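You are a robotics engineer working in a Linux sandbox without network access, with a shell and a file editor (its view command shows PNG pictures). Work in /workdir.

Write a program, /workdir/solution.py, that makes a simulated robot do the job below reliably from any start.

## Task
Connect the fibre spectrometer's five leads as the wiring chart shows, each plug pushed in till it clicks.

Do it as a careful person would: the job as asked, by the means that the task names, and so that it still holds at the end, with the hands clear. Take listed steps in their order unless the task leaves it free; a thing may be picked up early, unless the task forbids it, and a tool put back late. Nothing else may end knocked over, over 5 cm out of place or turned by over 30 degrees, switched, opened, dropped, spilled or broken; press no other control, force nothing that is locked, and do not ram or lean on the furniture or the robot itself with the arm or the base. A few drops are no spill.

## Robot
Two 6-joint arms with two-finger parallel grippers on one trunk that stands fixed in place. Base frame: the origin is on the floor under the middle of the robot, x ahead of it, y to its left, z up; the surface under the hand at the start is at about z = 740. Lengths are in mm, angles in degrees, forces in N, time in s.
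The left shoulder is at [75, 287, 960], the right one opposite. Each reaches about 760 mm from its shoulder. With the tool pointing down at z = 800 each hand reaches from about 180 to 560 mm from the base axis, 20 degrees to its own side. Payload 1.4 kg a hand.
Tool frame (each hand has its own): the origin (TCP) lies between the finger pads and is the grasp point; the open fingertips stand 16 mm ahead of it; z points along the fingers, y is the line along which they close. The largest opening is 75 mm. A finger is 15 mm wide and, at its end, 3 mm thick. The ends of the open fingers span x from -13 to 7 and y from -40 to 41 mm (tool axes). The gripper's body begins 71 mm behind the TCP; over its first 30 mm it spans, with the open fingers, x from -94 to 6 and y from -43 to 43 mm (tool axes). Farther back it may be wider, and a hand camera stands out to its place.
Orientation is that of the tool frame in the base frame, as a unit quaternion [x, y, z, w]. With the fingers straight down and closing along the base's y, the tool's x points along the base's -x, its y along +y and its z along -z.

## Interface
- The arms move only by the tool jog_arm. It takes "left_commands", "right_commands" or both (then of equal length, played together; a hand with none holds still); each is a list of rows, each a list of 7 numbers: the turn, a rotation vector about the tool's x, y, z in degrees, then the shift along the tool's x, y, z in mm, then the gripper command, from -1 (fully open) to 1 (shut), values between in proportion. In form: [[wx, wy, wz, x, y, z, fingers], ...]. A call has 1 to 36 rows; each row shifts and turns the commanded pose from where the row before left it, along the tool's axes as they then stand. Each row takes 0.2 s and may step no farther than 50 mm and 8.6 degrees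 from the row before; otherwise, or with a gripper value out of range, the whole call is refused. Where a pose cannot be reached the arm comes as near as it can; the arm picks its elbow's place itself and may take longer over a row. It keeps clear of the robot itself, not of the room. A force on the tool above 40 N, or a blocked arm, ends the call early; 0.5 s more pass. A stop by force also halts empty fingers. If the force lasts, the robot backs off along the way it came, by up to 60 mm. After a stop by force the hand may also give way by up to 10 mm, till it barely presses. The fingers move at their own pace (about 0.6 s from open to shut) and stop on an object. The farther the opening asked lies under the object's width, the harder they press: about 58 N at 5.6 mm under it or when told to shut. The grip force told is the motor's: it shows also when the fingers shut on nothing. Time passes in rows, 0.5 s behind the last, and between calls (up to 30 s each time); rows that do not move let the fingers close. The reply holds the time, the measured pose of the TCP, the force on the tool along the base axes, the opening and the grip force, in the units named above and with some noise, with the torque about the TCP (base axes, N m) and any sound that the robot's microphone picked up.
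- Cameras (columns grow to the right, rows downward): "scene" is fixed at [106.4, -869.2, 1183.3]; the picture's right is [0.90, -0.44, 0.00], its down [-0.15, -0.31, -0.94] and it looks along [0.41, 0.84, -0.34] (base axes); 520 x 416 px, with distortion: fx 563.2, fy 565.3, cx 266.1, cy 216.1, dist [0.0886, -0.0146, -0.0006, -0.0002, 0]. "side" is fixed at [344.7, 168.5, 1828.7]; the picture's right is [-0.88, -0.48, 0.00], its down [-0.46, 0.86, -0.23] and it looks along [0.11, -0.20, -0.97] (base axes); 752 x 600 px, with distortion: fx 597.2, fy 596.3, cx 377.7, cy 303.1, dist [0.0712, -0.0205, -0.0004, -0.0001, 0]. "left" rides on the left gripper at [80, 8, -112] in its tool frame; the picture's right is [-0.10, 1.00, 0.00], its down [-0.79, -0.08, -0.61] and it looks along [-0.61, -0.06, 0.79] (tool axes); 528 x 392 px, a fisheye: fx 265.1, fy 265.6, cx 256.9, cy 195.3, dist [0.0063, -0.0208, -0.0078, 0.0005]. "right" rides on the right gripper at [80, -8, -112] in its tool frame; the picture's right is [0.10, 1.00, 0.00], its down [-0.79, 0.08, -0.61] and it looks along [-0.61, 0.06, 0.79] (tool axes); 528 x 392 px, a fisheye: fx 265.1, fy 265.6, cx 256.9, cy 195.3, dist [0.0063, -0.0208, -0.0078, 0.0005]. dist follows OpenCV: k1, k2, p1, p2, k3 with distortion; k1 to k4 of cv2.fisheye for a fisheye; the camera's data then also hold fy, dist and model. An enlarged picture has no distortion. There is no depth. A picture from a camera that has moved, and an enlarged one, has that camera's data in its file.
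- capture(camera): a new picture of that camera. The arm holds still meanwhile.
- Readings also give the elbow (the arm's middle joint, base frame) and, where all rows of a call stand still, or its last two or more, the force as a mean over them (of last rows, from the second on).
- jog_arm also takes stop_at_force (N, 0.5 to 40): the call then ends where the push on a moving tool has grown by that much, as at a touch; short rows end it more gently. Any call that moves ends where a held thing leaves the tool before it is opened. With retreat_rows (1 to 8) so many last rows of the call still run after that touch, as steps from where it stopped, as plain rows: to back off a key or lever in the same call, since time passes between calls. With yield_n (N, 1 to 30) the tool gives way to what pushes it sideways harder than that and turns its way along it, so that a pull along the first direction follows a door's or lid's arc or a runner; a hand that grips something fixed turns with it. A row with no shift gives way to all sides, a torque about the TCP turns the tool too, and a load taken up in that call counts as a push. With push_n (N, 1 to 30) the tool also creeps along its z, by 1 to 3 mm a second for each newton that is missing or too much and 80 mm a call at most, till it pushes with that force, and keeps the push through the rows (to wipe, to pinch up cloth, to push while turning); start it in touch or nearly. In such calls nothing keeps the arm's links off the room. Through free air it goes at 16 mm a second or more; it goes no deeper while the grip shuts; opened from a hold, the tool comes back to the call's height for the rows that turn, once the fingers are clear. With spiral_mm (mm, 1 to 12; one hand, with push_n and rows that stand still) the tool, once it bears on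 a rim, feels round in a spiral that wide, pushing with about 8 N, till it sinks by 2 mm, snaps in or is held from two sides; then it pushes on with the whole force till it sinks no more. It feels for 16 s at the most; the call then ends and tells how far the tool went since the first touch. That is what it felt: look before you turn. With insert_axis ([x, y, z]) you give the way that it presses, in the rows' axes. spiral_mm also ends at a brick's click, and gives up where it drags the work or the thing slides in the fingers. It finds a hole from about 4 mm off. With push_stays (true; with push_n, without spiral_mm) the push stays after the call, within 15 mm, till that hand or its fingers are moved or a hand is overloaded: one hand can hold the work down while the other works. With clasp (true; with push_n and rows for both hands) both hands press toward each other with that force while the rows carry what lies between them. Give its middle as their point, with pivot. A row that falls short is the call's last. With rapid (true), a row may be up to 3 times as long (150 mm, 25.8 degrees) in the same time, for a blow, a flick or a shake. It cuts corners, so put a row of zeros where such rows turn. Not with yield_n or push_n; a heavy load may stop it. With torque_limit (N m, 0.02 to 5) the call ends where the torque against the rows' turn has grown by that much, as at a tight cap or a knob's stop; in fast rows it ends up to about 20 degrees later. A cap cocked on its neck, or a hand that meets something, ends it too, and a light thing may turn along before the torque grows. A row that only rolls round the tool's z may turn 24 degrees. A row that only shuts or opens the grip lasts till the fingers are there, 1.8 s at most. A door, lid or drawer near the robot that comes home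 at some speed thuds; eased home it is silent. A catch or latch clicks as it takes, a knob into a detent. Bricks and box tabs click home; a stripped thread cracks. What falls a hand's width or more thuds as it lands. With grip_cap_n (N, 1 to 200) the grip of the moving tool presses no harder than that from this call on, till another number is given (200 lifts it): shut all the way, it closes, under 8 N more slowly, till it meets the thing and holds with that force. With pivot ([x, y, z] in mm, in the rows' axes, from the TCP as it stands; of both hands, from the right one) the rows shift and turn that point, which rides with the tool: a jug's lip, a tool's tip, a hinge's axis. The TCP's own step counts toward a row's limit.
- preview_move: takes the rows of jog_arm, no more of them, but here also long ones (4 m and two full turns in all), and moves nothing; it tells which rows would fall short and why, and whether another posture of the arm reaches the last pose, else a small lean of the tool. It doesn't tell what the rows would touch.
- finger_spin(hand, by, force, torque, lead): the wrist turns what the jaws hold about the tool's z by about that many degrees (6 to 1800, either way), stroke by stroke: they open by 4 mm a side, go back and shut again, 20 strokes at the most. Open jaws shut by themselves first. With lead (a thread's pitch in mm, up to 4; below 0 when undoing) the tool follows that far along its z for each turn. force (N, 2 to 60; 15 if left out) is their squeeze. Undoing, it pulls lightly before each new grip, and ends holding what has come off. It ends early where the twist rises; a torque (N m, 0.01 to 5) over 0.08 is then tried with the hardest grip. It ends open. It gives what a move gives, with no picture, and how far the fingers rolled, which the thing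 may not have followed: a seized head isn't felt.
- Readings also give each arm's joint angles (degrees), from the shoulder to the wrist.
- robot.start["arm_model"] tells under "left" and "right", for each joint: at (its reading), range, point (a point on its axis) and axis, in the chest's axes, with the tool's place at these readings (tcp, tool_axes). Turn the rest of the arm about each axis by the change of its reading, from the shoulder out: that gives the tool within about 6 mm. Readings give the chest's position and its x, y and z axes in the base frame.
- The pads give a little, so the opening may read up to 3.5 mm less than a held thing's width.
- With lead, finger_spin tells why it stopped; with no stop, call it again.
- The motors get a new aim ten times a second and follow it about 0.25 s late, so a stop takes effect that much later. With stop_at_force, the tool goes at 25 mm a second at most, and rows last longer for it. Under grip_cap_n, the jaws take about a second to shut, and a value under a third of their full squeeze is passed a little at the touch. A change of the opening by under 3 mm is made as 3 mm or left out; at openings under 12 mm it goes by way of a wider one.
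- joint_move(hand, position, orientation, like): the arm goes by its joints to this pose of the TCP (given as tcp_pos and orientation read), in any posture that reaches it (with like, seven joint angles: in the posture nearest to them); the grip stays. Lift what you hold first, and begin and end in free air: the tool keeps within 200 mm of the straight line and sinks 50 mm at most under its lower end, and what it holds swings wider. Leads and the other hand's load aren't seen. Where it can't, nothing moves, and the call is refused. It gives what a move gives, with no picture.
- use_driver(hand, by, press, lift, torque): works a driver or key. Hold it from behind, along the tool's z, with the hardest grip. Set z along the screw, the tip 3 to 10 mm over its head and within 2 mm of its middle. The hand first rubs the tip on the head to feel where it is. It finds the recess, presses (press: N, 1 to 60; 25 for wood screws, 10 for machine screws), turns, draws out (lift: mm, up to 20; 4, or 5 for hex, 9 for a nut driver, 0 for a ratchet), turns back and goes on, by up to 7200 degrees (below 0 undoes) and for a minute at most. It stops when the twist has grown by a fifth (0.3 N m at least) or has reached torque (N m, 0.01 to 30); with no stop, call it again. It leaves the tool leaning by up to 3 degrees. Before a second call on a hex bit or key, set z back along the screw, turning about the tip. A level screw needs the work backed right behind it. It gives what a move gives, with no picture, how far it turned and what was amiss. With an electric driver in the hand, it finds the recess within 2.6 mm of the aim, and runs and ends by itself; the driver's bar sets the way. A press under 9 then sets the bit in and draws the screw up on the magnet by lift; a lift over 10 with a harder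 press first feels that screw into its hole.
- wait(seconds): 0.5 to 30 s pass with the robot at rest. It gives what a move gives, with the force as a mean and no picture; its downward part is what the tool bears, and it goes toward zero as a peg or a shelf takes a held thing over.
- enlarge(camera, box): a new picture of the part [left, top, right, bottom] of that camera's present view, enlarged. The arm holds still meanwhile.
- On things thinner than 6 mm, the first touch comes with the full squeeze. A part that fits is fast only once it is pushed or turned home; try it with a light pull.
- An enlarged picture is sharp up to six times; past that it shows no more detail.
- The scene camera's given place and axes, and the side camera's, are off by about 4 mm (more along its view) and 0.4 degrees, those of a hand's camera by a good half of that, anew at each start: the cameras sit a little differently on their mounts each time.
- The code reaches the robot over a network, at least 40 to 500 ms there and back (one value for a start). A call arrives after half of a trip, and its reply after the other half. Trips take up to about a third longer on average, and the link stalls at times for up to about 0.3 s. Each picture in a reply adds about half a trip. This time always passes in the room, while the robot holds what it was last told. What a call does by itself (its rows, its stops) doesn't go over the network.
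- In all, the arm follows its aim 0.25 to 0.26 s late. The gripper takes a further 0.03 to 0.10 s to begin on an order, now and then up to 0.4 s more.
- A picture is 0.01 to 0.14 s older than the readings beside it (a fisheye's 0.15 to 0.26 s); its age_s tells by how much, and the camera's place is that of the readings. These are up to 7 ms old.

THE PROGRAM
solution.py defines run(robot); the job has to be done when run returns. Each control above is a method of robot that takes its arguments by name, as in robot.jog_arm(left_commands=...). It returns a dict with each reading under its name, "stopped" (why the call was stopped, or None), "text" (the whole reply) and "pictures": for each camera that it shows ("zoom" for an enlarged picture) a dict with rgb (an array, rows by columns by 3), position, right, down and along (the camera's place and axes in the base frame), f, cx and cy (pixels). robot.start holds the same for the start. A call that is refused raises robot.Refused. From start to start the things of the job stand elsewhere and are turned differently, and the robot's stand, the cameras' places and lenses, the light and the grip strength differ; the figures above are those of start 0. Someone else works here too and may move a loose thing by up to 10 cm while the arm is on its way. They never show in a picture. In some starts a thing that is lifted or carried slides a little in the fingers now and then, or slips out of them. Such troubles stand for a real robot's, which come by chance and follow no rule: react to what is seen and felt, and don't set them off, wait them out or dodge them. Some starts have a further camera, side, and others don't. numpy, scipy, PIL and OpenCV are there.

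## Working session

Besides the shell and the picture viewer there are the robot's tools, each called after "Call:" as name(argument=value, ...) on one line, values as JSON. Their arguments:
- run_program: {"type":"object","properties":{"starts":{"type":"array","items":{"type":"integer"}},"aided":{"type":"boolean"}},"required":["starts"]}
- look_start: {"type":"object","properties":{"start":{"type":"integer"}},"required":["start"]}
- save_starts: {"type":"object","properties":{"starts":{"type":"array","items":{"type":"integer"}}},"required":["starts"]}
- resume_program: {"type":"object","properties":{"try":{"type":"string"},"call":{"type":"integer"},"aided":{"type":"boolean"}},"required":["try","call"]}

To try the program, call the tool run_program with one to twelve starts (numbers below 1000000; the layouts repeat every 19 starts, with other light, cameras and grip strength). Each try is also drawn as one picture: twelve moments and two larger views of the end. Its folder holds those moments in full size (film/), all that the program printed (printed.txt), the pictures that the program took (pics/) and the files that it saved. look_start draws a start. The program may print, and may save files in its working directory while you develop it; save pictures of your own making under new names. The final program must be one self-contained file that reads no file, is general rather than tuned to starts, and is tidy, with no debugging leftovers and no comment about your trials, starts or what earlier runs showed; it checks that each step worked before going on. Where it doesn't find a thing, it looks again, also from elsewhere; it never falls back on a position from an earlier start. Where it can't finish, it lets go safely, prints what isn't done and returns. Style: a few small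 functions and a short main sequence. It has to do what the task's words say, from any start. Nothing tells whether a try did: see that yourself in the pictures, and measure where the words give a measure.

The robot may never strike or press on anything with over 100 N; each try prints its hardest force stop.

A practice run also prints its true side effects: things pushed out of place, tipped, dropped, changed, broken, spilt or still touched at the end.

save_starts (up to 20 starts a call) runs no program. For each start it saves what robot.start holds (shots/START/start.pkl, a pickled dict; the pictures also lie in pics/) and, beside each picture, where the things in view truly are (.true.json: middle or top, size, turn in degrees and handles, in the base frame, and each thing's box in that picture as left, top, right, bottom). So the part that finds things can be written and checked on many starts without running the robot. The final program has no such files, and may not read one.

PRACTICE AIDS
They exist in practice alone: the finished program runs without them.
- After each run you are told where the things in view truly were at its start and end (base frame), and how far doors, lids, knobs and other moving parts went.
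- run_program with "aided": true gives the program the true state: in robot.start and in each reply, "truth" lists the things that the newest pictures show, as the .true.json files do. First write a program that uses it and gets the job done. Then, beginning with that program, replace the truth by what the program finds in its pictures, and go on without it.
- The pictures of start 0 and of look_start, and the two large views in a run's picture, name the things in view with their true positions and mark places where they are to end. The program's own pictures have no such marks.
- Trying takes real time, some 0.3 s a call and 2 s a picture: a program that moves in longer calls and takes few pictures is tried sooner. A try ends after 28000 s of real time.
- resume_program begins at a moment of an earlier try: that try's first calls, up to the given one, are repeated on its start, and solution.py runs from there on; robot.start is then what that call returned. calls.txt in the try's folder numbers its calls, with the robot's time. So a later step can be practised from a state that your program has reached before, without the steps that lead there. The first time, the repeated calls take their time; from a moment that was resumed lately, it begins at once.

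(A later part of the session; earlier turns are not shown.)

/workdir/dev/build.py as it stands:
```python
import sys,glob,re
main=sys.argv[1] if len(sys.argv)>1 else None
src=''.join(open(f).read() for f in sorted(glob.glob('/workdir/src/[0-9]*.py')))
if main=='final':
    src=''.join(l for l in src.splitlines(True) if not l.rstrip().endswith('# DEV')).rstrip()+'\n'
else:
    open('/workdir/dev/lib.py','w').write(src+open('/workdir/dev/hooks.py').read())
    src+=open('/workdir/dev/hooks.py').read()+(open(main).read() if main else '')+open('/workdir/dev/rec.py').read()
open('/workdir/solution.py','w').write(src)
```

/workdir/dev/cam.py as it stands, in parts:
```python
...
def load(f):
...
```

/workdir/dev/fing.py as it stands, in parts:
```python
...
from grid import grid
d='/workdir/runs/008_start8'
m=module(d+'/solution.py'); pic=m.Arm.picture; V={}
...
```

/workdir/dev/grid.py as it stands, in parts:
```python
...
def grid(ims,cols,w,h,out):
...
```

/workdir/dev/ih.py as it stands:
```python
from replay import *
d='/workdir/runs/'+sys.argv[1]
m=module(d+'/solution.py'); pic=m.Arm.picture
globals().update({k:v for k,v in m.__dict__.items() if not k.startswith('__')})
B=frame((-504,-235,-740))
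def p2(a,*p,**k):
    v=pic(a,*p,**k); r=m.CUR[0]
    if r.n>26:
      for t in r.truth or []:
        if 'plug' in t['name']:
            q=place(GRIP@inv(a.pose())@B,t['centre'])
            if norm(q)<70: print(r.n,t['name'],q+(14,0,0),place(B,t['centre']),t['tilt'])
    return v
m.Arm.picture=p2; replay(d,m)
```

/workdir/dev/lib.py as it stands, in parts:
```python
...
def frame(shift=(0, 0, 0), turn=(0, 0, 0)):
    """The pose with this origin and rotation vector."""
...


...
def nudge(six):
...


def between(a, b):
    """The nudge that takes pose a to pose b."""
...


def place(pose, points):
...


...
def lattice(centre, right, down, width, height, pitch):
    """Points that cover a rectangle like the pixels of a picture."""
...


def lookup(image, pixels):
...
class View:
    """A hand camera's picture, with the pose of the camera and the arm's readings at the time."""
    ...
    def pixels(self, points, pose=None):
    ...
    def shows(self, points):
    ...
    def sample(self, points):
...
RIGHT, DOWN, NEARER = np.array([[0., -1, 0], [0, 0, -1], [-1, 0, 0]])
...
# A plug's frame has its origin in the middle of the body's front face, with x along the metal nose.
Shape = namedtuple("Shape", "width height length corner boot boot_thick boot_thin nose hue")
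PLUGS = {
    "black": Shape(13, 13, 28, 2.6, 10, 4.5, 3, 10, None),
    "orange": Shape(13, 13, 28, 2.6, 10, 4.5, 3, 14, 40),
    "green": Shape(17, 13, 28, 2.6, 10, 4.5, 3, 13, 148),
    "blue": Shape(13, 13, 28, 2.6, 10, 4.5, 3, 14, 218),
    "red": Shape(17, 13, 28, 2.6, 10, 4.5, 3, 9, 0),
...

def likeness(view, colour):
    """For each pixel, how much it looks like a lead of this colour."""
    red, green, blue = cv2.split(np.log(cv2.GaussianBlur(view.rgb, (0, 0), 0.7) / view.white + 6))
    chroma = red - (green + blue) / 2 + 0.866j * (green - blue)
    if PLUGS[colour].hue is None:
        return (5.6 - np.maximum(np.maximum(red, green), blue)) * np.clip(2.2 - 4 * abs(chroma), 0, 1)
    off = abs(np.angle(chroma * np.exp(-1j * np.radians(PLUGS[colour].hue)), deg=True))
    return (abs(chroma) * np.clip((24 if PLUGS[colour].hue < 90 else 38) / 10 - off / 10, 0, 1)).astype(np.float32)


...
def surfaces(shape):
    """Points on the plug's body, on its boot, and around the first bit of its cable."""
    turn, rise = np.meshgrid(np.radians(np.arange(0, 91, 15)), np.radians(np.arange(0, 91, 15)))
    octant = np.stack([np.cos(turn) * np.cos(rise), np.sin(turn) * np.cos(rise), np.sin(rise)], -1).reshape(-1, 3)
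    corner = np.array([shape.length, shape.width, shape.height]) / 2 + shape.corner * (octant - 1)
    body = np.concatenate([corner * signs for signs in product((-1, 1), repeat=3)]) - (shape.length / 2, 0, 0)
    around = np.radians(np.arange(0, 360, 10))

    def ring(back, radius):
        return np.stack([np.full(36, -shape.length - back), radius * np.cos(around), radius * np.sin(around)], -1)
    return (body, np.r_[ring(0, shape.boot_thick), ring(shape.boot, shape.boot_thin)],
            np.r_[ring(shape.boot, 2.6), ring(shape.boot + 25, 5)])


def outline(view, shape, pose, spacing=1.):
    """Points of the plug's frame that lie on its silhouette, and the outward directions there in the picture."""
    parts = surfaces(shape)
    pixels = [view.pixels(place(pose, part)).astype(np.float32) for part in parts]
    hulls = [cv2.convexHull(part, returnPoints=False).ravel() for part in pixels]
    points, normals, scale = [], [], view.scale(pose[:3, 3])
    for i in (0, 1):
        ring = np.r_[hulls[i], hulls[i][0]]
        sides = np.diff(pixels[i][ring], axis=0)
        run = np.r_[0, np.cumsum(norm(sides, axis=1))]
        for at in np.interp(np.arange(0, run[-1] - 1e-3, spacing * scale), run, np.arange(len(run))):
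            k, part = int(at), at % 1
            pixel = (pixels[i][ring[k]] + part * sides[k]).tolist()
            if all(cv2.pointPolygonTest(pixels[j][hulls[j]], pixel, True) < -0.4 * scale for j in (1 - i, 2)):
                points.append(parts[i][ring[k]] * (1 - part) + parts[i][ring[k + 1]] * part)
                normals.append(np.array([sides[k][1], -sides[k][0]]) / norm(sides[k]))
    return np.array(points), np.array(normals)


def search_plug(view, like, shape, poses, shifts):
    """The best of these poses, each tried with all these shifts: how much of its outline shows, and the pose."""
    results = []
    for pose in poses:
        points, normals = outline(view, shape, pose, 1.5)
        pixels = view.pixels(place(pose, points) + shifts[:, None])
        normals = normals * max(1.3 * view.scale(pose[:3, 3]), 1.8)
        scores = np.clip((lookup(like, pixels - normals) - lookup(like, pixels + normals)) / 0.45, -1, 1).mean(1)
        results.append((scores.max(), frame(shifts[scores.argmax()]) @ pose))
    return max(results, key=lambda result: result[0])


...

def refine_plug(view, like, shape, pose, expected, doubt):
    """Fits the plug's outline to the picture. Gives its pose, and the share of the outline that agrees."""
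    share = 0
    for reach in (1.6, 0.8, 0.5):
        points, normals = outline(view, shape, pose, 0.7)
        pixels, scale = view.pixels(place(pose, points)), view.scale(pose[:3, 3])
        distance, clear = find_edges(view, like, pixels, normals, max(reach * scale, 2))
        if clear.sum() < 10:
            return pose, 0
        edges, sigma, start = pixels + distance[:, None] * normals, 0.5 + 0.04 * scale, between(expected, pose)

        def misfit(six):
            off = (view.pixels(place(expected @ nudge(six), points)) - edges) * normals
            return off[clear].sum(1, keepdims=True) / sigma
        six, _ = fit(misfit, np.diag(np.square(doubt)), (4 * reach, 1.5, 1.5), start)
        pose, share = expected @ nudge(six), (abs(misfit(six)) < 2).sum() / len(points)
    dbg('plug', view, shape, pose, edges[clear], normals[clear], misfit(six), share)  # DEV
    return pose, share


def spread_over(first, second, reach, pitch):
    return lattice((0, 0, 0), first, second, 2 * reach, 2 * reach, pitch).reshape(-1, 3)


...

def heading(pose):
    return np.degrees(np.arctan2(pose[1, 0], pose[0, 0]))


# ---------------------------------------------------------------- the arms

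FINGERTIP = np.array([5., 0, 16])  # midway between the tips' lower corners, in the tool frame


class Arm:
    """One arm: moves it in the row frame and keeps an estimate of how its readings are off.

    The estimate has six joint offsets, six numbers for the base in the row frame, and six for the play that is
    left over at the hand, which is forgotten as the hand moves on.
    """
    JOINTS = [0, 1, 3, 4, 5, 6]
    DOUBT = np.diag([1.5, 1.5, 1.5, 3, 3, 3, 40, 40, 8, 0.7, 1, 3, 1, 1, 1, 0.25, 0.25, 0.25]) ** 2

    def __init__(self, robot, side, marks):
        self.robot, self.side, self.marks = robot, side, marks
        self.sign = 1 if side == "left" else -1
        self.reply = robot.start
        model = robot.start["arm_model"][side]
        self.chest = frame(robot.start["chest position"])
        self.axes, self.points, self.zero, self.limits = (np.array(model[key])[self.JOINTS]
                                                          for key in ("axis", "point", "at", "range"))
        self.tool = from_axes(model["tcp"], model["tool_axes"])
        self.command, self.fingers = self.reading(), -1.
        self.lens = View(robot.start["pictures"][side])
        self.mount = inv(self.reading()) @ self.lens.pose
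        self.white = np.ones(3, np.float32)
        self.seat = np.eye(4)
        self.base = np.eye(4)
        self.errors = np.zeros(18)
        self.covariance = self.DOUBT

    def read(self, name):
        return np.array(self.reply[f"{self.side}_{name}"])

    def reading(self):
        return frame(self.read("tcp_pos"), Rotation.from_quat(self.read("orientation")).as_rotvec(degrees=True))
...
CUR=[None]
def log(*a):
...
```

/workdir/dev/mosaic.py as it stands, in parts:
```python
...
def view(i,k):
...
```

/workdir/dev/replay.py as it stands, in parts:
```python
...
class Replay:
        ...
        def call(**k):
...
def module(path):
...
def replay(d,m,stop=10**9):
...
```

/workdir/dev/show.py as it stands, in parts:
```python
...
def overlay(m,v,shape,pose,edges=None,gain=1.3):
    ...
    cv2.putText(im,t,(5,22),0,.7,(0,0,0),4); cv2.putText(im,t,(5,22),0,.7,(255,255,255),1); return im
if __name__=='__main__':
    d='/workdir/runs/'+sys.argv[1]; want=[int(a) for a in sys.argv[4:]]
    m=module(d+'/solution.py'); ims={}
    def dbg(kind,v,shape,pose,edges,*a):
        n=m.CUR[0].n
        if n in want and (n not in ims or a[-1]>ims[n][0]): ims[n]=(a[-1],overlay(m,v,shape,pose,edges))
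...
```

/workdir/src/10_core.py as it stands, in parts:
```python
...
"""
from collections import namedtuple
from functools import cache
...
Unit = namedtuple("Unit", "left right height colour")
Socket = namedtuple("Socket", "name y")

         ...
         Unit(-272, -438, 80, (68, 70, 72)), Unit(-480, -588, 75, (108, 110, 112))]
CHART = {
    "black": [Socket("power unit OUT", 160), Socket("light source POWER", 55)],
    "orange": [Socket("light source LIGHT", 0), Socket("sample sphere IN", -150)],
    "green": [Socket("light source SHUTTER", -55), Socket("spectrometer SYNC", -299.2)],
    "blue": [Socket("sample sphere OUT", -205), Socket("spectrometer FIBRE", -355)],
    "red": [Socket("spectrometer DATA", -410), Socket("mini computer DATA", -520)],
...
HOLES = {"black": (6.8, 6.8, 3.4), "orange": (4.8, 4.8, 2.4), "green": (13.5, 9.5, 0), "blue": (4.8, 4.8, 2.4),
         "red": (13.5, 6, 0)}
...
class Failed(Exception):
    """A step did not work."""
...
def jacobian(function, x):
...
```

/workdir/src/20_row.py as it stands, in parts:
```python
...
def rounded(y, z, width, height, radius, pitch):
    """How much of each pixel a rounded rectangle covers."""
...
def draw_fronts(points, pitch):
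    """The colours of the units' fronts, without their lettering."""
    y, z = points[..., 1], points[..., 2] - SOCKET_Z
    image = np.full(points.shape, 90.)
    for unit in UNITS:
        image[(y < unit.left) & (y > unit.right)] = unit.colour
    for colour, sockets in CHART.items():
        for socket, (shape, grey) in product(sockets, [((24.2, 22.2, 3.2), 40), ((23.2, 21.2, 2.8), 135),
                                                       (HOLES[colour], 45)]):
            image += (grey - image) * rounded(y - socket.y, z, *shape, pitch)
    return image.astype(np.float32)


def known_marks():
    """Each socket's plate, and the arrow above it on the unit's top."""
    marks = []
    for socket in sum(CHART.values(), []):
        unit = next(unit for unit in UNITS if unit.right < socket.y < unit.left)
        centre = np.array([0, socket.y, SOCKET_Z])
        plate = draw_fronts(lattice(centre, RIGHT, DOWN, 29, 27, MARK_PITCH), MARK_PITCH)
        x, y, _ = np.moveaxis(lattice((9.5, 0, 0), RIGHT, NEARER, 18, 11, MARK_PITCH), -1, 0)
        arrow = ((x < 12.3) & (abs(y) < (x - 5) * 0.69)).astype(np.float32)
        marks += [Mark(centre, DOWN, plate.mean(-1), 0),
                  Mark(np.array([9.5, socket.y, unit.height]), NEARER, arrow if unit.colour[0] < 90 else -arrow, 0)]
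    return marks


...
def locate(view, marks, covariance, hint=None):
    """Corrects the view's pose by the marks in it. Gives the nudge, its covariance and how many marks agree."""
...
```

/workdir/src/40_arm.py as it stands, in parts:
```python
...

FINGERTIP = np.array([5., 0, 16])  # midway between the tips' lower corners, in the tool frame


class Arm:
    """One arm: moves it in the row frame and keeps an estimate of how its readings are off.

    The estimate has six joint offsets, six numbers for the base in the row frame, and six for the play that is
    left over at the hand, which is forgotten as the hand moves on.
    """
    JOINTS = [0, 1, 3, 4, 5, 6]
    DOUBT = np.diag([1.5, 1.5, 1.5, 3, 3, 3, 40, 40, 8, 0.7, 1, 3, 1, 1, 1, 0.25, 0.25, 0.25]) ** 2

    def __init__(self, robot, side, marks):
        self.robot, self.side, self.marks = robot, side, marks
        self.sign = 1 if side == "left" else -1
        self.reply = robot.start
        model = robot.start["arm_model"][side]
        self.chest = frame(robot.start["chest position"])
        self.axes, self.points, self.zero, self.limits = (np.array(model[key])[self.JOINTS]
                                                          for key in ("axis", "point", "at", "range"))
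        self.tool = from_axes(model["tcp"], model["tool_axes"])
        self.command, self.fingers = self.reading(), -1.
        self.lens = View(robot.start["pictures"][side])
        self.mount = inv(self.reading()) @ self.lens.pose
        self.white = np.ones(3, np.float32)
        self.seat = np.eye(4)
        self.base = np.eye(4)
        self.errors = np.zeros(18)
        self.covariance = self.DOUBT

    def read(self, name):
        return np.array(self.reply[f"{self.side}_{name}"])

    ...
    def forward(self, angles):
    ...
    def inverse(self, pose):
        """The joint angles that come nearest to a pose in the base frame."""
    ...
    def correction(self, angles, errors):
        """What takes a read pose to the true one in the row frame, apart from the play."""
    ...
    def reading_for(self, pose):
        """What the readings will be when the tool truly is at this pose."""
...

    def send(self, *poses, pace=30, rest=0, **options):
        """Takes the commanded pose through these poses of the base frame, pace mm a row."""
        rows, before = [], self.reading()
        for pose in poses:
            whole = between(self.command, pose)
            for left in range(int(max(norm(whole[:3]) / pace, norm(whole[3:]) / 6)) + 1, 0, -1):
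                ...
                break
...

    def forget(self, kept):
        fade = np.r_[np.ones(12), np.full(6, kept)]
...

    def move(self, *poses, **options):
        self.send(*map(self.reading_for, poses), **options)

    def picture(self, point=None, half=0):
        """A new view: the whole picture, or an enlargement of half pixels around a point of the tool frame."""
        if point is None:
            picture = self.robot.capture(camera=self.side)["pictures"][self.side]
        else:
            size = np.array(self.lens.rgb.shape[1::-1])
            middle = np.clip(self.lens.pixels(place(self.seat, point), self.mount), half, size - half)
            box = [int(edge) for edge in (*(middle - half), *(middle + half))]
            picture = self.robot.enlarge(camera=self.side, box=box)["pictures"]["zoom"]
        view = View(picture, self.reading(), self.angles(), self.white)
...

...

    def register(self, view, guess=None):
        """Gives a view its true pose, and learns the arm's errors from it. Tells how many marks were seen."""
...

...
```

```bash
cd /workdir/dev && python3 show.py 010_start27 5 350 36 61 94 152 195; python3 ih.py 010_start27 | awk '$1==36||$1==61||$1==94||$1==152||$1==195'
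```

```text
36 orange plug [3.63 0.06 1.28] [-111.    0.   55.] 55
36 orange plug [ 32.53 -32.99 -38.26] [-110.  -33.    6.] 90
61 orange plug [ 34.38  21.42 -39.32] [-109.  -34.    6.] 90
61 green plug [2.08 0.11 1.39] [-112.  -55.   58.] 55
94 black plug [-1.14  0.23  0.7 ] [-116.  159.   58.] 55
94 black plug [ 35.19 -49.05 -37.  ] [-108.  110.    6.] 90
152 blue plug [0.9  0.03 2.5 ] [-112. -356.   58.] 56
195 red plug [-0.6  -1.06  1.71] [-114. -412.   59.] 56Traceback (most recent call last):
  File "/workdir/dev/show.py", line 18, in <module>
    m.dbg=dbg; r=replay(d,m,max(want)+1); out=[]
                 ~~~~~~^^^^^^^^^^^^^^^^^
  File "/workdir/dev/replay.py", line 33, in replay
    try: m._run(r)
         ~~~~~~^^^
  File "/workdir/runs/010_start27/solution.py", line 660, in run
    st,_,n=locate(v,marks,cov); T_=v.pose@inv(a.mount)@a.seat; true=between(S,T_@held); dbg('load',a,T_,held)
                                                                                        ~~~^^^^^^^^^^^^^^^^^^
TypeError: dbg() missing 1 required positional argument: 'edges'
```

View /workdir/view/a.jpg

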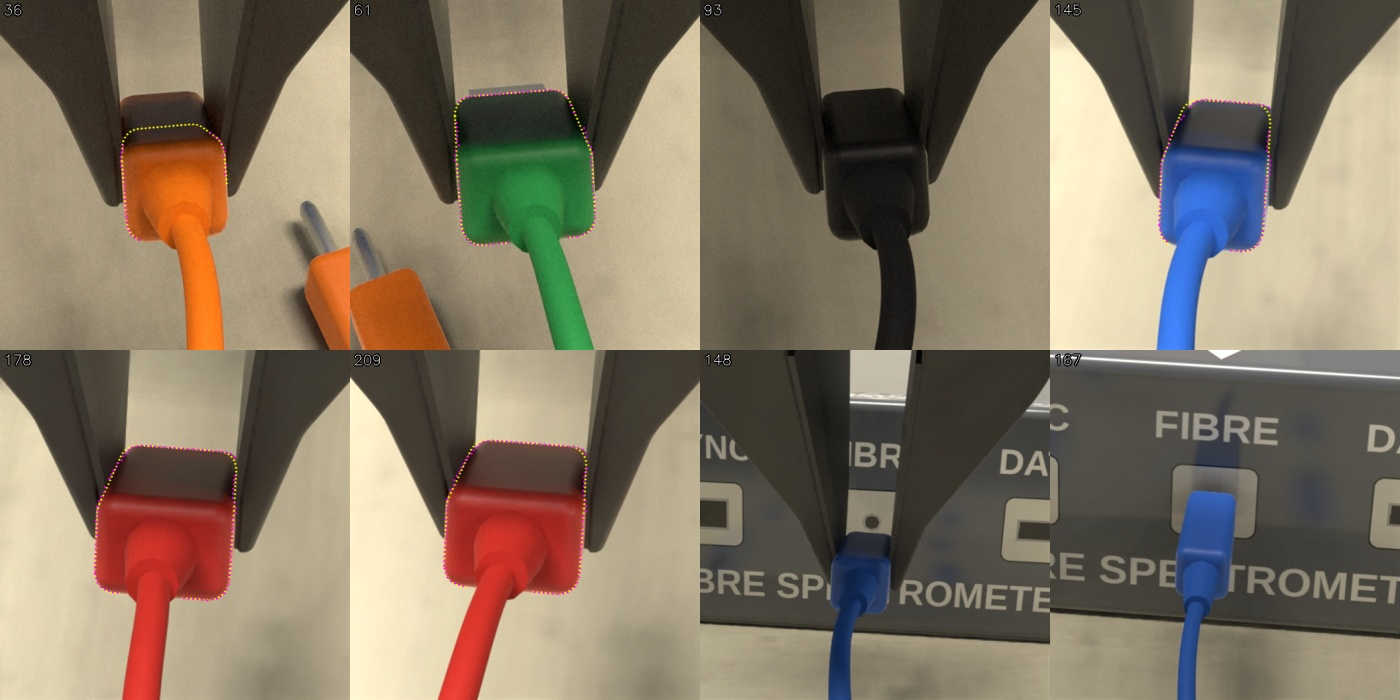

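```bash
cd /workdir/dev && python3 - <<'E'
s=open('show.py').read()
s=s.replace("def dbg(kind,v,shape,pose,edges,*a):\n","def dbg(kind,v=0,shape=0,pose=0,edges=0,*a):\n        if kind!='plug': return\n")
s=s.replace("if __name__=='__main__':\n","if __name__=='__main__':\n    os.system('rm -f /workdir/view/a.jpg')\n")
open('show.py','w').write(s)
E
python3 show.py 010_start27 5 350 36 61 94 152 195
```

```text
(no output)
```

View /workdir/view/a.jpg

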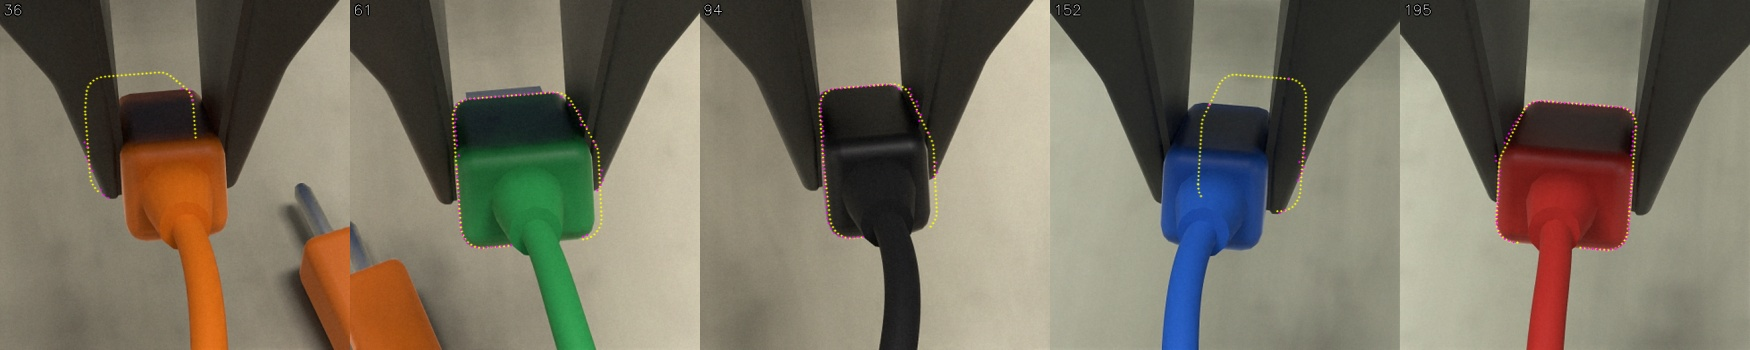

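```bash
cd /workdir && python3 - <<'E'
p='src/30_plug.py'; s=open(p).read()
a=s.index('Shape = namedtuple'); b=s.index('def likeness')
s=s[:a]+'''Plug = namedtuple("Plug", "colour pose")
Shape = namedtuple("Shape", "width nose hue")
SHAPES = {"black": Shape(13, 10, None), "orange": Shape(13, 14, 40), "green": Shape(17, 13, 148),
          "blue": Shape(13, 14, 218), "red": Shape(17, 9, 0)}
PLUG_LENGTH, PLUG_HEIGHT, PLUG_CORNER = 28, 13, 2.6
PLUG_MIDDLE = np.array([-PLUG_LENGTH / 2, 0, 0])


'''+s[b:]
s=s.replace('PLUGS[','SHAPES[')
a=s.index('    corner = np.array([shape.length'); b=s.index('def outline')
s=s[:a]+'''    corner = np.array([PLUG_LENGTH, shape.width, PLUG_HEIGHT]) / 2 + PLUG_CORNER * (octant - 1)
    body = np.concatenate([corner * signs for signs in product((-1, 1), repeat=3)]) + PLUG_MIDDLE
    around = np.radians(np.arange(0, 360, 10))

    def ring(back, radius):
        return np.stack([np.full(36, -PLUG_LENGTH - back), radius * np.cos(around), radius * np.sin(around)], -1)
    return body, np.r_[ring(0, 4.5), ring(10, 3)], np.r_[ring(10, 2.6), ring(25, 2.6)]


'''+s[b:]
s=s.replace('''def refine_plug(view, like, shape, pose, expected, doubt):''','''def refine_plug(view, like, shape, pose, expected, doubt, reaches=(1.6, 0.8, 0.5)):''').replace("for reach in (1.6, 0.8, 0.5):","for reach in reaches:")
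a=s.index('def spread_over')
s=s[:a]+'''def heading(pose):
    return np.degrees(np.arctan2(pose[1, 0], pose[0, 0]))


def lying(middle, yaw, roll=0):
    """The pose of a level plug."""
    return frame(middle, (0, 0, yaw)) @ frame(-PLUG_MIDDLE, (roll, 0, 0))


def blobs(view, colour, points):
    """Those of these points on the bench at which something has a plug's colour and size, the likeliest first."""
    like = lookup(likeness(view, colour), view.pixels(points))
    thick, broad = (cv2.morphologyEx(like, cv2.MORPH_OPEN, cv2.getStructuringElement(cv2.MORPH_ELLIPSE, (size, size)))
                    for size in (5, 17))
    strength = cv2.GaussianBlur(thick - broad, (0, 0), 3) * view.shows(points)
    peaks = (strength == ndimage.maximum_filter(strength, 15)) & (strength > 0.2)
    dbg('blobs', view, colour, points, strength, peaks)  # DEV
    return points[peaks][np.argsort(-strength[peaks])]


def plug_on_bench(view, colour, near, yaws):
    """The pose of the plug that lies near this point, and the share of its outline that agrees."""
    like, shape, results = likeness(view, colour), SHAPES[colour], []
    shifts = lattice((0, 0, 0), NEARER, RIGHT, 24, 24, 1.2).reshape(-1, 3)
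    for height, roll in {shape.width: 90, PLUG_HEIGHT: 0}.items():
        _, pose = search_plug(view, like, shape, [lying((*near[:2], height / 2), yaw, roll) for yaw in yaws], shifts)
        results.append(refine_plug(view, like, shape, pose, pose, (5, 5, 0.5, 3, 2, 10)))
    return max(results, key=lambda result: result[1] + 0.08 * result[0][2, 2])


def plug_in_hand(view, colour, expected):
    """The same for a held plug, seen against the bench. Its top mirrors the fingers, so there darkness tells it."""
    low, high = view.pixels(place(expected, [(-PLUG_LENGTH, 0, 0), (-PLUG_LENGTH, 0, 6)]))[:, 1]
    rear = np.clip((high - np.arange(len(view.rgb), dtype=np.float32)) / np.float32(high - low), 0, 1)[:, None]
    darkness = 5 - np.log(cv2.GaussianBlur(view.rgb, (0, 0), 1) + 6).mean(-1)
    like = (rear * likeness(view, colour) + (1 - rear) * darkness).astype(np.float32)
    poses = [expected @ frame(PLUG_MIDDLE, (0, pitch, 0)) @ frame(-PLUG_MIDDLE) for pitch in range(-20, 17, 2)]
    _, pose = search_plug(view, like, SHAPES[colour], poses, np.outer(np.arange(-7, 5, 0.4), expected[:3, 2]), 0.5)
    return refine_plug(view, like, SHAPES[colour], pose, expected, (0.8, 0.4, 2, 0.15, 5, 0.1), (0.8, 0.5, 0.4))


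def plug_in_socket(view, colour, home):
    """The same for a plug that sticks in a socket."""
    like = likeness(view, colour)
    _, pose = search_plug(view, like, SHAPES[colour], [home], np.outer(np.arange(-3, 14, 0.5), NEARER))
    return refine_plug(view, like, SHAPES[colour], pose, home, (5, 1, 0.05, 0.5, 0.2, 1))


'''
s=s.replace("def search_plug(view, like, shape, poses, shifts):","def search_plug(view, like, shape, poses, shifts, band=1.3):").replace("max(1.3 * view.scale","max(band * view.scale")
open(p,'w').write(s)
E
python3 dev/build.py dev/x_ins.py; cd dev; cat > t_hand.py <<'E'
from show import *
import lib as L
D=[]
for d in ('008_start8','009_start8','010_start27'):
    d='/workdir/runs/'+d; m=module(d+'/solution.py'); rp=m.refine_plug
    def r2(v,like,sh,p,exp,doubt):
        if doubt[0]==2 and v.tool[2,2]<-.9: D.append((v.__dict__,[c for c in m.PLUGS if m.PLUGS[c]==sh][0],exp))
        return rp(v,like,sh,p,exp,doubt)
    m.refine_plug=r2; replay(d,m)
pickle.dump(D,open('hand.pkl','wb'))
E
python3 t_hand.py; cat > t_hand2.py <<'E'
from show import *
import lib as L
ims=[]
for vd,c,exp in pickle.load(open('hand.pkl','rb')):
    v=L.View.__new__(L.View); v.__dict__=vd
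    p,sh=L.plug_in_hand(v,c,exp); o=[]
    for six in ((0,0,3,0,0,0),(3,0,0,0,8,0),(-3,0,0,0,-8,0)):
        p2,s2=L.plug_in_hand(v,c,exp@L.nudge(six)); o.append(L.between(p,p2)[[0,2,4]].round(1))
    print(c,round(sh,2),L.between(exp,p),*o); ims.append(overlay(L,v,L.SHAPES[c],p)[::-1,::-1][100:420,100:420])
grid(ims,7,220,220,'/workdir/view/a.jpg')
E
python3 t_hand2.py
```

```text
orange 0.71 [ 1.96 -0.25  0.08 -0.07 -0.41 -0.18] [-0.2  0.   0.1] [ 0.  -7.8 17.2] [-1.1  0.3  0.5]
green 0.8 [-0.01 -0.24 -0.34  0.05 -0.71 -0.13] [ 0. -0. -0.] [-0.2  0.   0.1] [-0.3  0.1  0.1]
black 0.86 [-0.07 -0.34  0.12  0.   -1.05 -0.22] [-0.  0.  0.] [-0.1 -8.9 19.7] [-0.5  0.1  0.3]
orange 0.72 [ 0.86 -0.15 -0.34 -0.03 -0.28 -0.01] [-0.6  0.1  0.3] [-0.8 -7.7 17.8] [-0.2  0.   0.1]
green 0.78 [-0.16 -0.2   0.34  0.02 -0.57 -0.05] [-0.1  0.   0.1] [-0.4  0.1  0.2] [-0.4  0.1  0.2]
black 0.84 [ 1.5  -0.34  0.27  0.02 -1.13 -0.31] [-0.  0.  0.] [ 0.9 -0.2 -0.5] [-0.3  0.1  0.2]
blue 0.64 [ 0.16  0.33 -0.8   0.05 -0.81  0.03] [ 0.6 -7.3 15.9] [ 2.3 -8.9 17.6] [-1.5  0.3  0.7]
red 0.73 [ 1.11  0.46 -0.72 -0.03 -0.87  0.28] [-0.2 -7.8 17.7] [ 0.9 -7.  15. ] [-0.5  0.1  0.3]
red 0.68 [ 1.31  0.45 -0.38  0.02 -0.85  0.24] [ 0.7 -8.4 18.1] [ 1.  -7.  14.8] [-0.7  0.2  0.3]
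orange 0.67 [ 2.16 -0.27 -0.35 -0.11 -1.01 -0.01] [-0.4  0.1  0.2] [-0.5 -7.9 18.2] [-0.9  0.2  0.5]
green 0.77 [ 0.28 -0.26 -0.33 -0.14 -0.82 -0.13] [-0.4  0.1  0.2] [-0.4  0.1  0.2] [-0.6  0.1  0.3]
black 0.75 [ 1.43 -0.42  0.56 -0.11 -1.36 -0.16] [ 0.1 -0.  -0.1] [ 1.5 -0.9  8.4] [-0.8  0.2  0.4]
blue 0.55 [ 0.22  0.3  -0.84  0.   -0.6   0.1 ] [ 0.1 -0.  -0.1] [ 2.4 -7.9 15.4] [-0.6  0.1  0.3]
red 0.74 [-0.33  0.29 -0.73 -0.06 -0.33  0.22] [-1.  -6.9 16.4] [-0.2 -7.  15.9] [-0.2  0.1  0.1]
```

View /workdir/view/a.jpg

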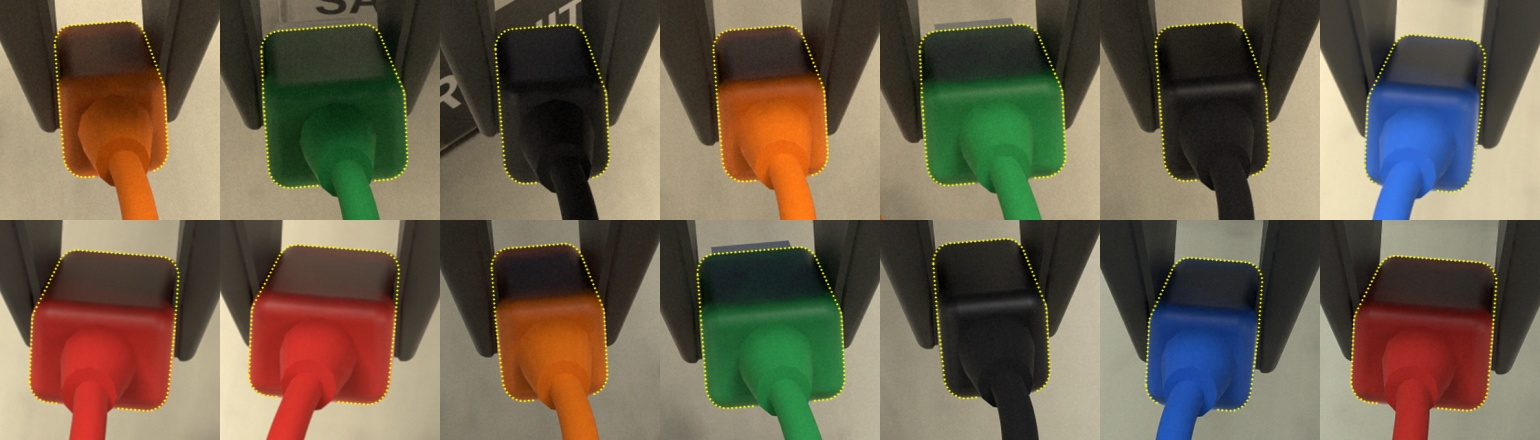

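```bash
cd /workdir && python3 - <<'E'
p='src/30_plug.py'; s=open(p).read()
a=s.index('    low, high = view'); b=s.index('    return refine_plug(view, like, SHAPES[colour], pose, expected')
s=s[:a]+'''    coloured, dark = likeness(view, colour), 5 - np.log(cv2.GaussianBlur(view.rgb, (0, 0), 1) + 6).mean(-1)
    poses = [expected @ frame(PLUG_MIDDLE, (0, pitch, 0)) @ frame(-PLUG_MIDDLE) for pitch in range(-20, 17, 2)]
    pose, slides = expected, np.outer(np.arange(-7, 5, 0.4), expected[:3, 2])
    for _ in range(2):
        low, high = view.pixels(place(pose, [(-PLUG_LENGTH, 0, -2), (-PLUG_LENGTH, 0, 5)]))[:, 1]
        rear = np.clip((high - np.arange(len(view.rgb))) / (high - low), 0, 1)[:, None]
        like = (rear * coloured + (1 - rear) * dark).astype(np.float32)
        _, pose = search_plug(view, like, SHAPES[colour], poses, slides, 0.5)
'''+s[b:]
open(p,'w').write(s)
E
python3 dev/build.py dev/x_ins.py; cd dev; python3 t_hand2.py; python3 - <<'E'
from show import *
import lib as L
d='/workdir/runs/010_start27'; m=module(d+'/solution.py'); V=[]; reg=m.Arm.register
def r2(a,v,*k):
    n=reg(a,v,*k); V.append((m.CUR[0].n,v)); return n
m.Arm.register=r2; replay(d,m,24)
ims=[]
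for n,v in V:
    if n in (5,18,21):
        for x in (45,):
            im=v.sample(L.lattice((x,-177,100),L.RIGHT,L.DOWN,160,100,.4)).astype(np.uint8)[...,::-1].copy()
            for z in range(0,251,25): cv2.line(im,(0,z),(400,z),(0,200,200))
            ims.append(im); print(n,v.pose[:3,3])
grid(ims[:3],3,400,250,'/workdir/view/a.jpg')
E
```

```text
orange 0.7 [ 1.88 -0.24  0.1  -0.05 -0.37 -0.16] [ 0. -0. -0.] [ 0.8 -0.2 -0.4] [-0.4  0.1  0.2]
green 0.8 [-0.01 -0.24 -0.34  0.05 -0.71 -0.13] [-0.  0.  0.] [ 0.1 -2.9  6.6] [-0.2  0.1  0.1]
black 0.88 [-0.06 -0.34  0.11  0.   -1.05 -0.23] [-0.  0.  0.] [ 0.5 -0.1 -0.2] [-0.5  0.1  0.3]
orange 0.72 [ 1.09 -0.18 -0.39 -0.01 -0.4  -0.08] [ 0.1 -0.  -0. ] [ 0.9 -0.2 -0.5] [-0.3  0.1  0.2]
green 0.79 [-0.12 -0.21  0.33  0.02 -0.59 -0.07] [-0.  0.  0.] [ 0.3 -0.1 -0.2] [-0.3  0.1  0.1]
black 0.84 [ 1.5  -0.34  0.27  0.02 -1.13 -0.31] [-0.  0.  0.] [ 0.7 -0.2 -0.4] [-0.3  0.1  0.2]
blue 0.58 [ 0.    0.31 -0.77  0.03 -0.71  0.02] [-0.5 -5.8 13.7] [ 0.4 -0.1 -0.2] [-0.7  0.2  0.4]
red 0.73 [ 1.07  0.46 -0.71 -0.04 -0.85  0.28] [ 0.2 -7.9 17.5] [ 0.7 -0.2 -0.3] [-0.4  0.1  0.2]
red 0.71 [ 1.52  0.49 -0.42  0.03 -0.94  0.27] [ 0.6 -8.4 18.2] [ 0.5 -0.1 -0.2] [-0.7  0.2  0.3]
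orange 0.64 [ 2.19 -0.26 -0.35 -0.1  -1.02 -0.  ] [-0.  0. -0.] [ 0.6 -0.3  1.2] [-0.4  0.1  0.2]
green 0.73 [ 0.11 -0.27 -0.29 -0.11 -0.74 -0.14] [-0.  0.  0.] [ 0.5 -0.1 -0.2] [-0.3  0.1  0.1]
black 0.75 [ 1.43 -0.42  0.56 -0.11 -1.36 -0.16] [ 0.1 -0.  -0.1] [ 1.6 -0.9  8.4] [-0.8  0.2  0.4]
blue 0.59 [ 0.66  0.32 -0.93  0.03 -0.81  0.09] [-0.3  0.1  0.1] [ 1.3 -0.3 -0.6] [-1.   0.2  0.5]
red 0.72 [ 0.26  0.3  -0.86  0.   -0.6   0.2 ] [-0.1 -5.  11.5] [ 0.5 -0.1 -0.2] [-0.5  0.1  0.2]
5 [-165.83  -59.08  239.53]
18 [-230.06 -168.98  137.49]
21 [-285.85 -107.83  105.19]
```

View /workdir/view/a.jpg

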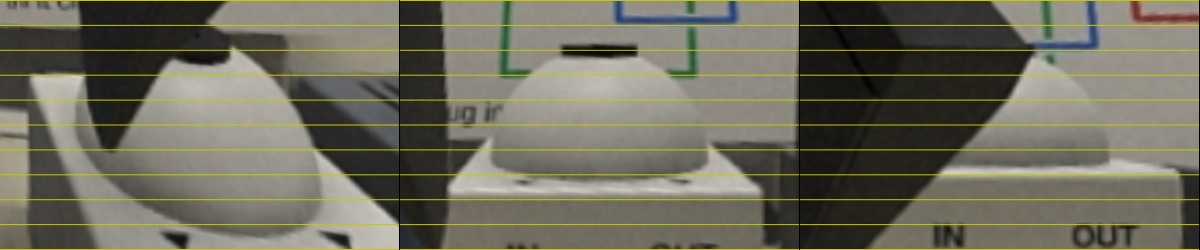

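```bash
cd /workdir && python3 - <<'E'
p='src/30_plug.py'; s=open(p).read()
s=s.replace('''    coloured, dark = likeness(view, colour), 5 - np.log(cv2.GaussianBlur(view.rgb, (0, 0), 1) + 6).mean(-1)
''','''    coloured, light = likeness(view, colour), np.log(cv2.GaussianBlur(view.rgb, (0, 0), 1) + 6).mean(-1)
    dark = np.minimum(np.percentile(light[len(light) // 2:], 80) - light, 0.55)
''')
open(p,'w').write(s)

p='src/40_arm.py'; s=open(p).read()
s=s.replace('''    JOINTS = [0, 1, 3, 4, 5, 6]
''','''    JOINTS = [0, 1, 3, 4, 5, 6]
    STIFFNESS = np.array([2800, 2800, 2800, 280, 280, 280])  # N mm a degree
''')
s=s.replace('''        self.command, self.fingers = self.reading(), -1.
''','''        self.command, self.opening, self.sounds = self.reading(), WIDE_OPEN, ""
''')
s=s.replace('''# midway between the tips' lower corners, in the tool frame
''','''# midway between the tips' lower corners, in the tool frame
WIDE_OPEN = 75
''')
s=s.replace('''    def read(self, name):''','''    def call(self, control, **arguments):
        reply = getattr(self.robot, control)(**arguments)
        self.sounds += str(reply.get("heard") or "")
        if reply.get("heard") or reply.get("stopped"): log('!!', reply.get("heard"), reply.get("stopped"))  # DEV
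        return reply

    def read(self, name):''')
a=s.index('    def send(self'); b=s.index('    def forget')
s=s[:a]+'''    def reaches(self, pose):
        reading = inv(self.correction(self.angles(), self.errors)) @ pose
        angles = self.inverse(reading)
        return (norm(between(reading, self.forward(angles))) < 1 and angles[2] > 20
                and abs(self.limits - angles[:, None]).min() > 4)

    def give(self, point, force):
        """How far the command has to lead the tool for it to exert a force at a point, both in the tool frame."""
        angles = self.angles()
        here = inv(self.forward(angles))
        levers = np.degrees(jacobian(lambda trial: place(here @ self.forward(trial), point), angles))
        return here @ self.forward(angles + force @ levers / self.STIFFNESS)

    def send(self, *poses, pace=30, rest=0):
        """Takes the commanded pose through these poses of the base frame, pace mm a row."""
        rows, before, fingers = [], self.reading(), 1 - 2 * float(self.opening) / WIDE_OPEN
        for pose in poses:
            whole = between(self.command, pose)
            for left in range(int(max(norm(whole[:3]) / pace, norm(whole[3:]) / 6)) + 1, 0, -1):
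                step = between(self.command, pose) / left
                rows.append([*step[3:].tolist(), *step[:3].tolist(), fingers])
                self.command = self.command @ nudge(step)
        rows += [[0] * 6 + [fingers]] * rest
        for first in range(0, len(rows), 36):
            self.reply = self.call("jog_arm", **{f"{self.side}_commands": rows[first:first + 36]})
            if self.reply["stopped"]:
                self.command = self.reading()
                raise Failed(self.reply["stopped"])
        self.forget(0.97 * np.exp(-norm(between(before, self.reading()) * [1, 1, 1, 3, 3, 3]) / 150))

'''+s[b:]
s=s.replace('''        self.send(*map(self.reading_for, poses), **options)
''','''        self.send(*map(self.reading_for, poses), **options)

    def trim(self, pose, **options):
        """A short move that also makes up for how far the tool trails its command."""
        self.send(self.reading_for(pose) @ inv(self.reading()) @ self.command, **options)

    def set_fingers(self, opening):
        self.opening = opening
        self.send(rest=3)
        return self.read("finger_gap")
''')
s=s.replace('self.robot.capture(camera=self.side)','self.call("capture", camera=self.side)').replace('self.robot.enlarge(camera=self.side, box=box)','self.call("enlarge", camera=self.side, box=box)')
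s=s.replace('''    def register(self''','''    def sighted(self):
        """The tool's pose by the camera alone, since the readings miss how the arm bends under a push."""
        view = self.picture()
        on_tool, view.pose = view.pose, self.pose() @ view.pose
        locate(view, self.marks, np.diag([4, 4, 4, 1, 1, 1]) ** 2)
        return view.pose @ inv(on_tool)

    def register(self''')
open(p,'w').write(s)
p='src/10_core.py'; s=open(p).read()
a=s.index('CHART = {'); b=s.index('HOLES =')
s=s[:a]+'''CHART = [Socket("black", "power unit OUT", 160), Socket("black", "light source POWER", 55),
         Socket("orange", "light source LIGHT", 0), Socket("orange", "sample sphere IN", -150),
         Socket("green", "light source SHUTTER", -55), Socket("green", "spectrometer SYNC", -299.2),
         Socket("blue", "sample sphere OUT", -205), Socket("blue", "spectrometer FIBRE", -355),
         Socket("red", "spectrometer DATA", -410), Socket("red", "mini computer DATA", -520)]
'''+s[b:]
s=s.replace('"Socket", "name y"','"Socket", "colour name y"').replace("from collections import namedtuple","from collections import Counter, namedtuple")
open(p,'w').write(s)
p='src/20_row.py'; s=open(p).read()
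a=s.index('    for colour, sockets in CHART'); b=s.index('    return image.astype')
s=s[:a]+'''    for socket in CHART:
        for shape, grey in ((24.2, 22.2, 3.2), 40), ((23.2, 21.2, 2.8), 135), (HOLES[socket.colour], 45):
            image += (grey - image) * rounded(y - socket.y, z, *shape, pitch)
'''+s[b:]
s=s.replace("sum(CHART.values(), [])","CHART")
open(p,'w').write(s)
E
python3 dev/build.py dev/x_ins.py; cd dev; python3 t_hand2.py | cut -c1-12,48-
```

```text
orange 0.65 2] [ 0. -0. -0.] [ 0.7 -0.2 -0.4] [-0.7  0.2  0.4]
green 0.72 [] [-0.  0.  0.] [ 0.2 -0.1 -0.1] [-0.2  0.   0.1]
black 0.38 [] [ 0.   0.7 -1.8] [ 0.6  0.6 -2.1] [ -0.7 -10.8   9.4]
orange 0.63 9] [-0.  0.  0.] [ 0.5 -0.1 -0.3] [-1.   0.2  0.5]
green 0.7 [- [-0.  0.  0.] [ 0.3 -0.1 -0.1] [-0.2  0.   0.1]
black 0.6 [  [-0.  0.  0.] [ 0.7 -0.2 -0.3] [-0.6  0.1  0.3]
blue 0.56 [  [-0.  0. -0.] [ 1.1 -0.3 -0.5] [-0.8  0.2  0.4]
red 0.65 [ 1[-0.  0.  0.] [ 0.4 -0.1 -0.2] [-0.3  0.1  0.2]
red 0.66 [ 1[ 0. -0. -0.] [ 0.5 -0.1 -0.2] [-0.5  0.1  0.3]
orange 0.59 8] [-0. -0.  0.] [ 0.7 -0.2 -0.3] [-0.3  0.1  0.2]
green 0.58 [] [-0.  0.  0.] [ 0.4 -0.1 -0.2] [-0.3  0.1  0.2]
black 0.53 [] [ 0. -0. -0.] [ 0.7 -0.2 -0.3] [-0.6  0.2  0.3]
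blue 0.58 [  [-0.  0.  0.] [ 1.  -0.2 -0.5] [-0.9  0.2  0.4]
red 0.7 [-0.-0.1  0.   0. ] [ 0. -0. -0.] [-0.3  0.1  0.2]
```

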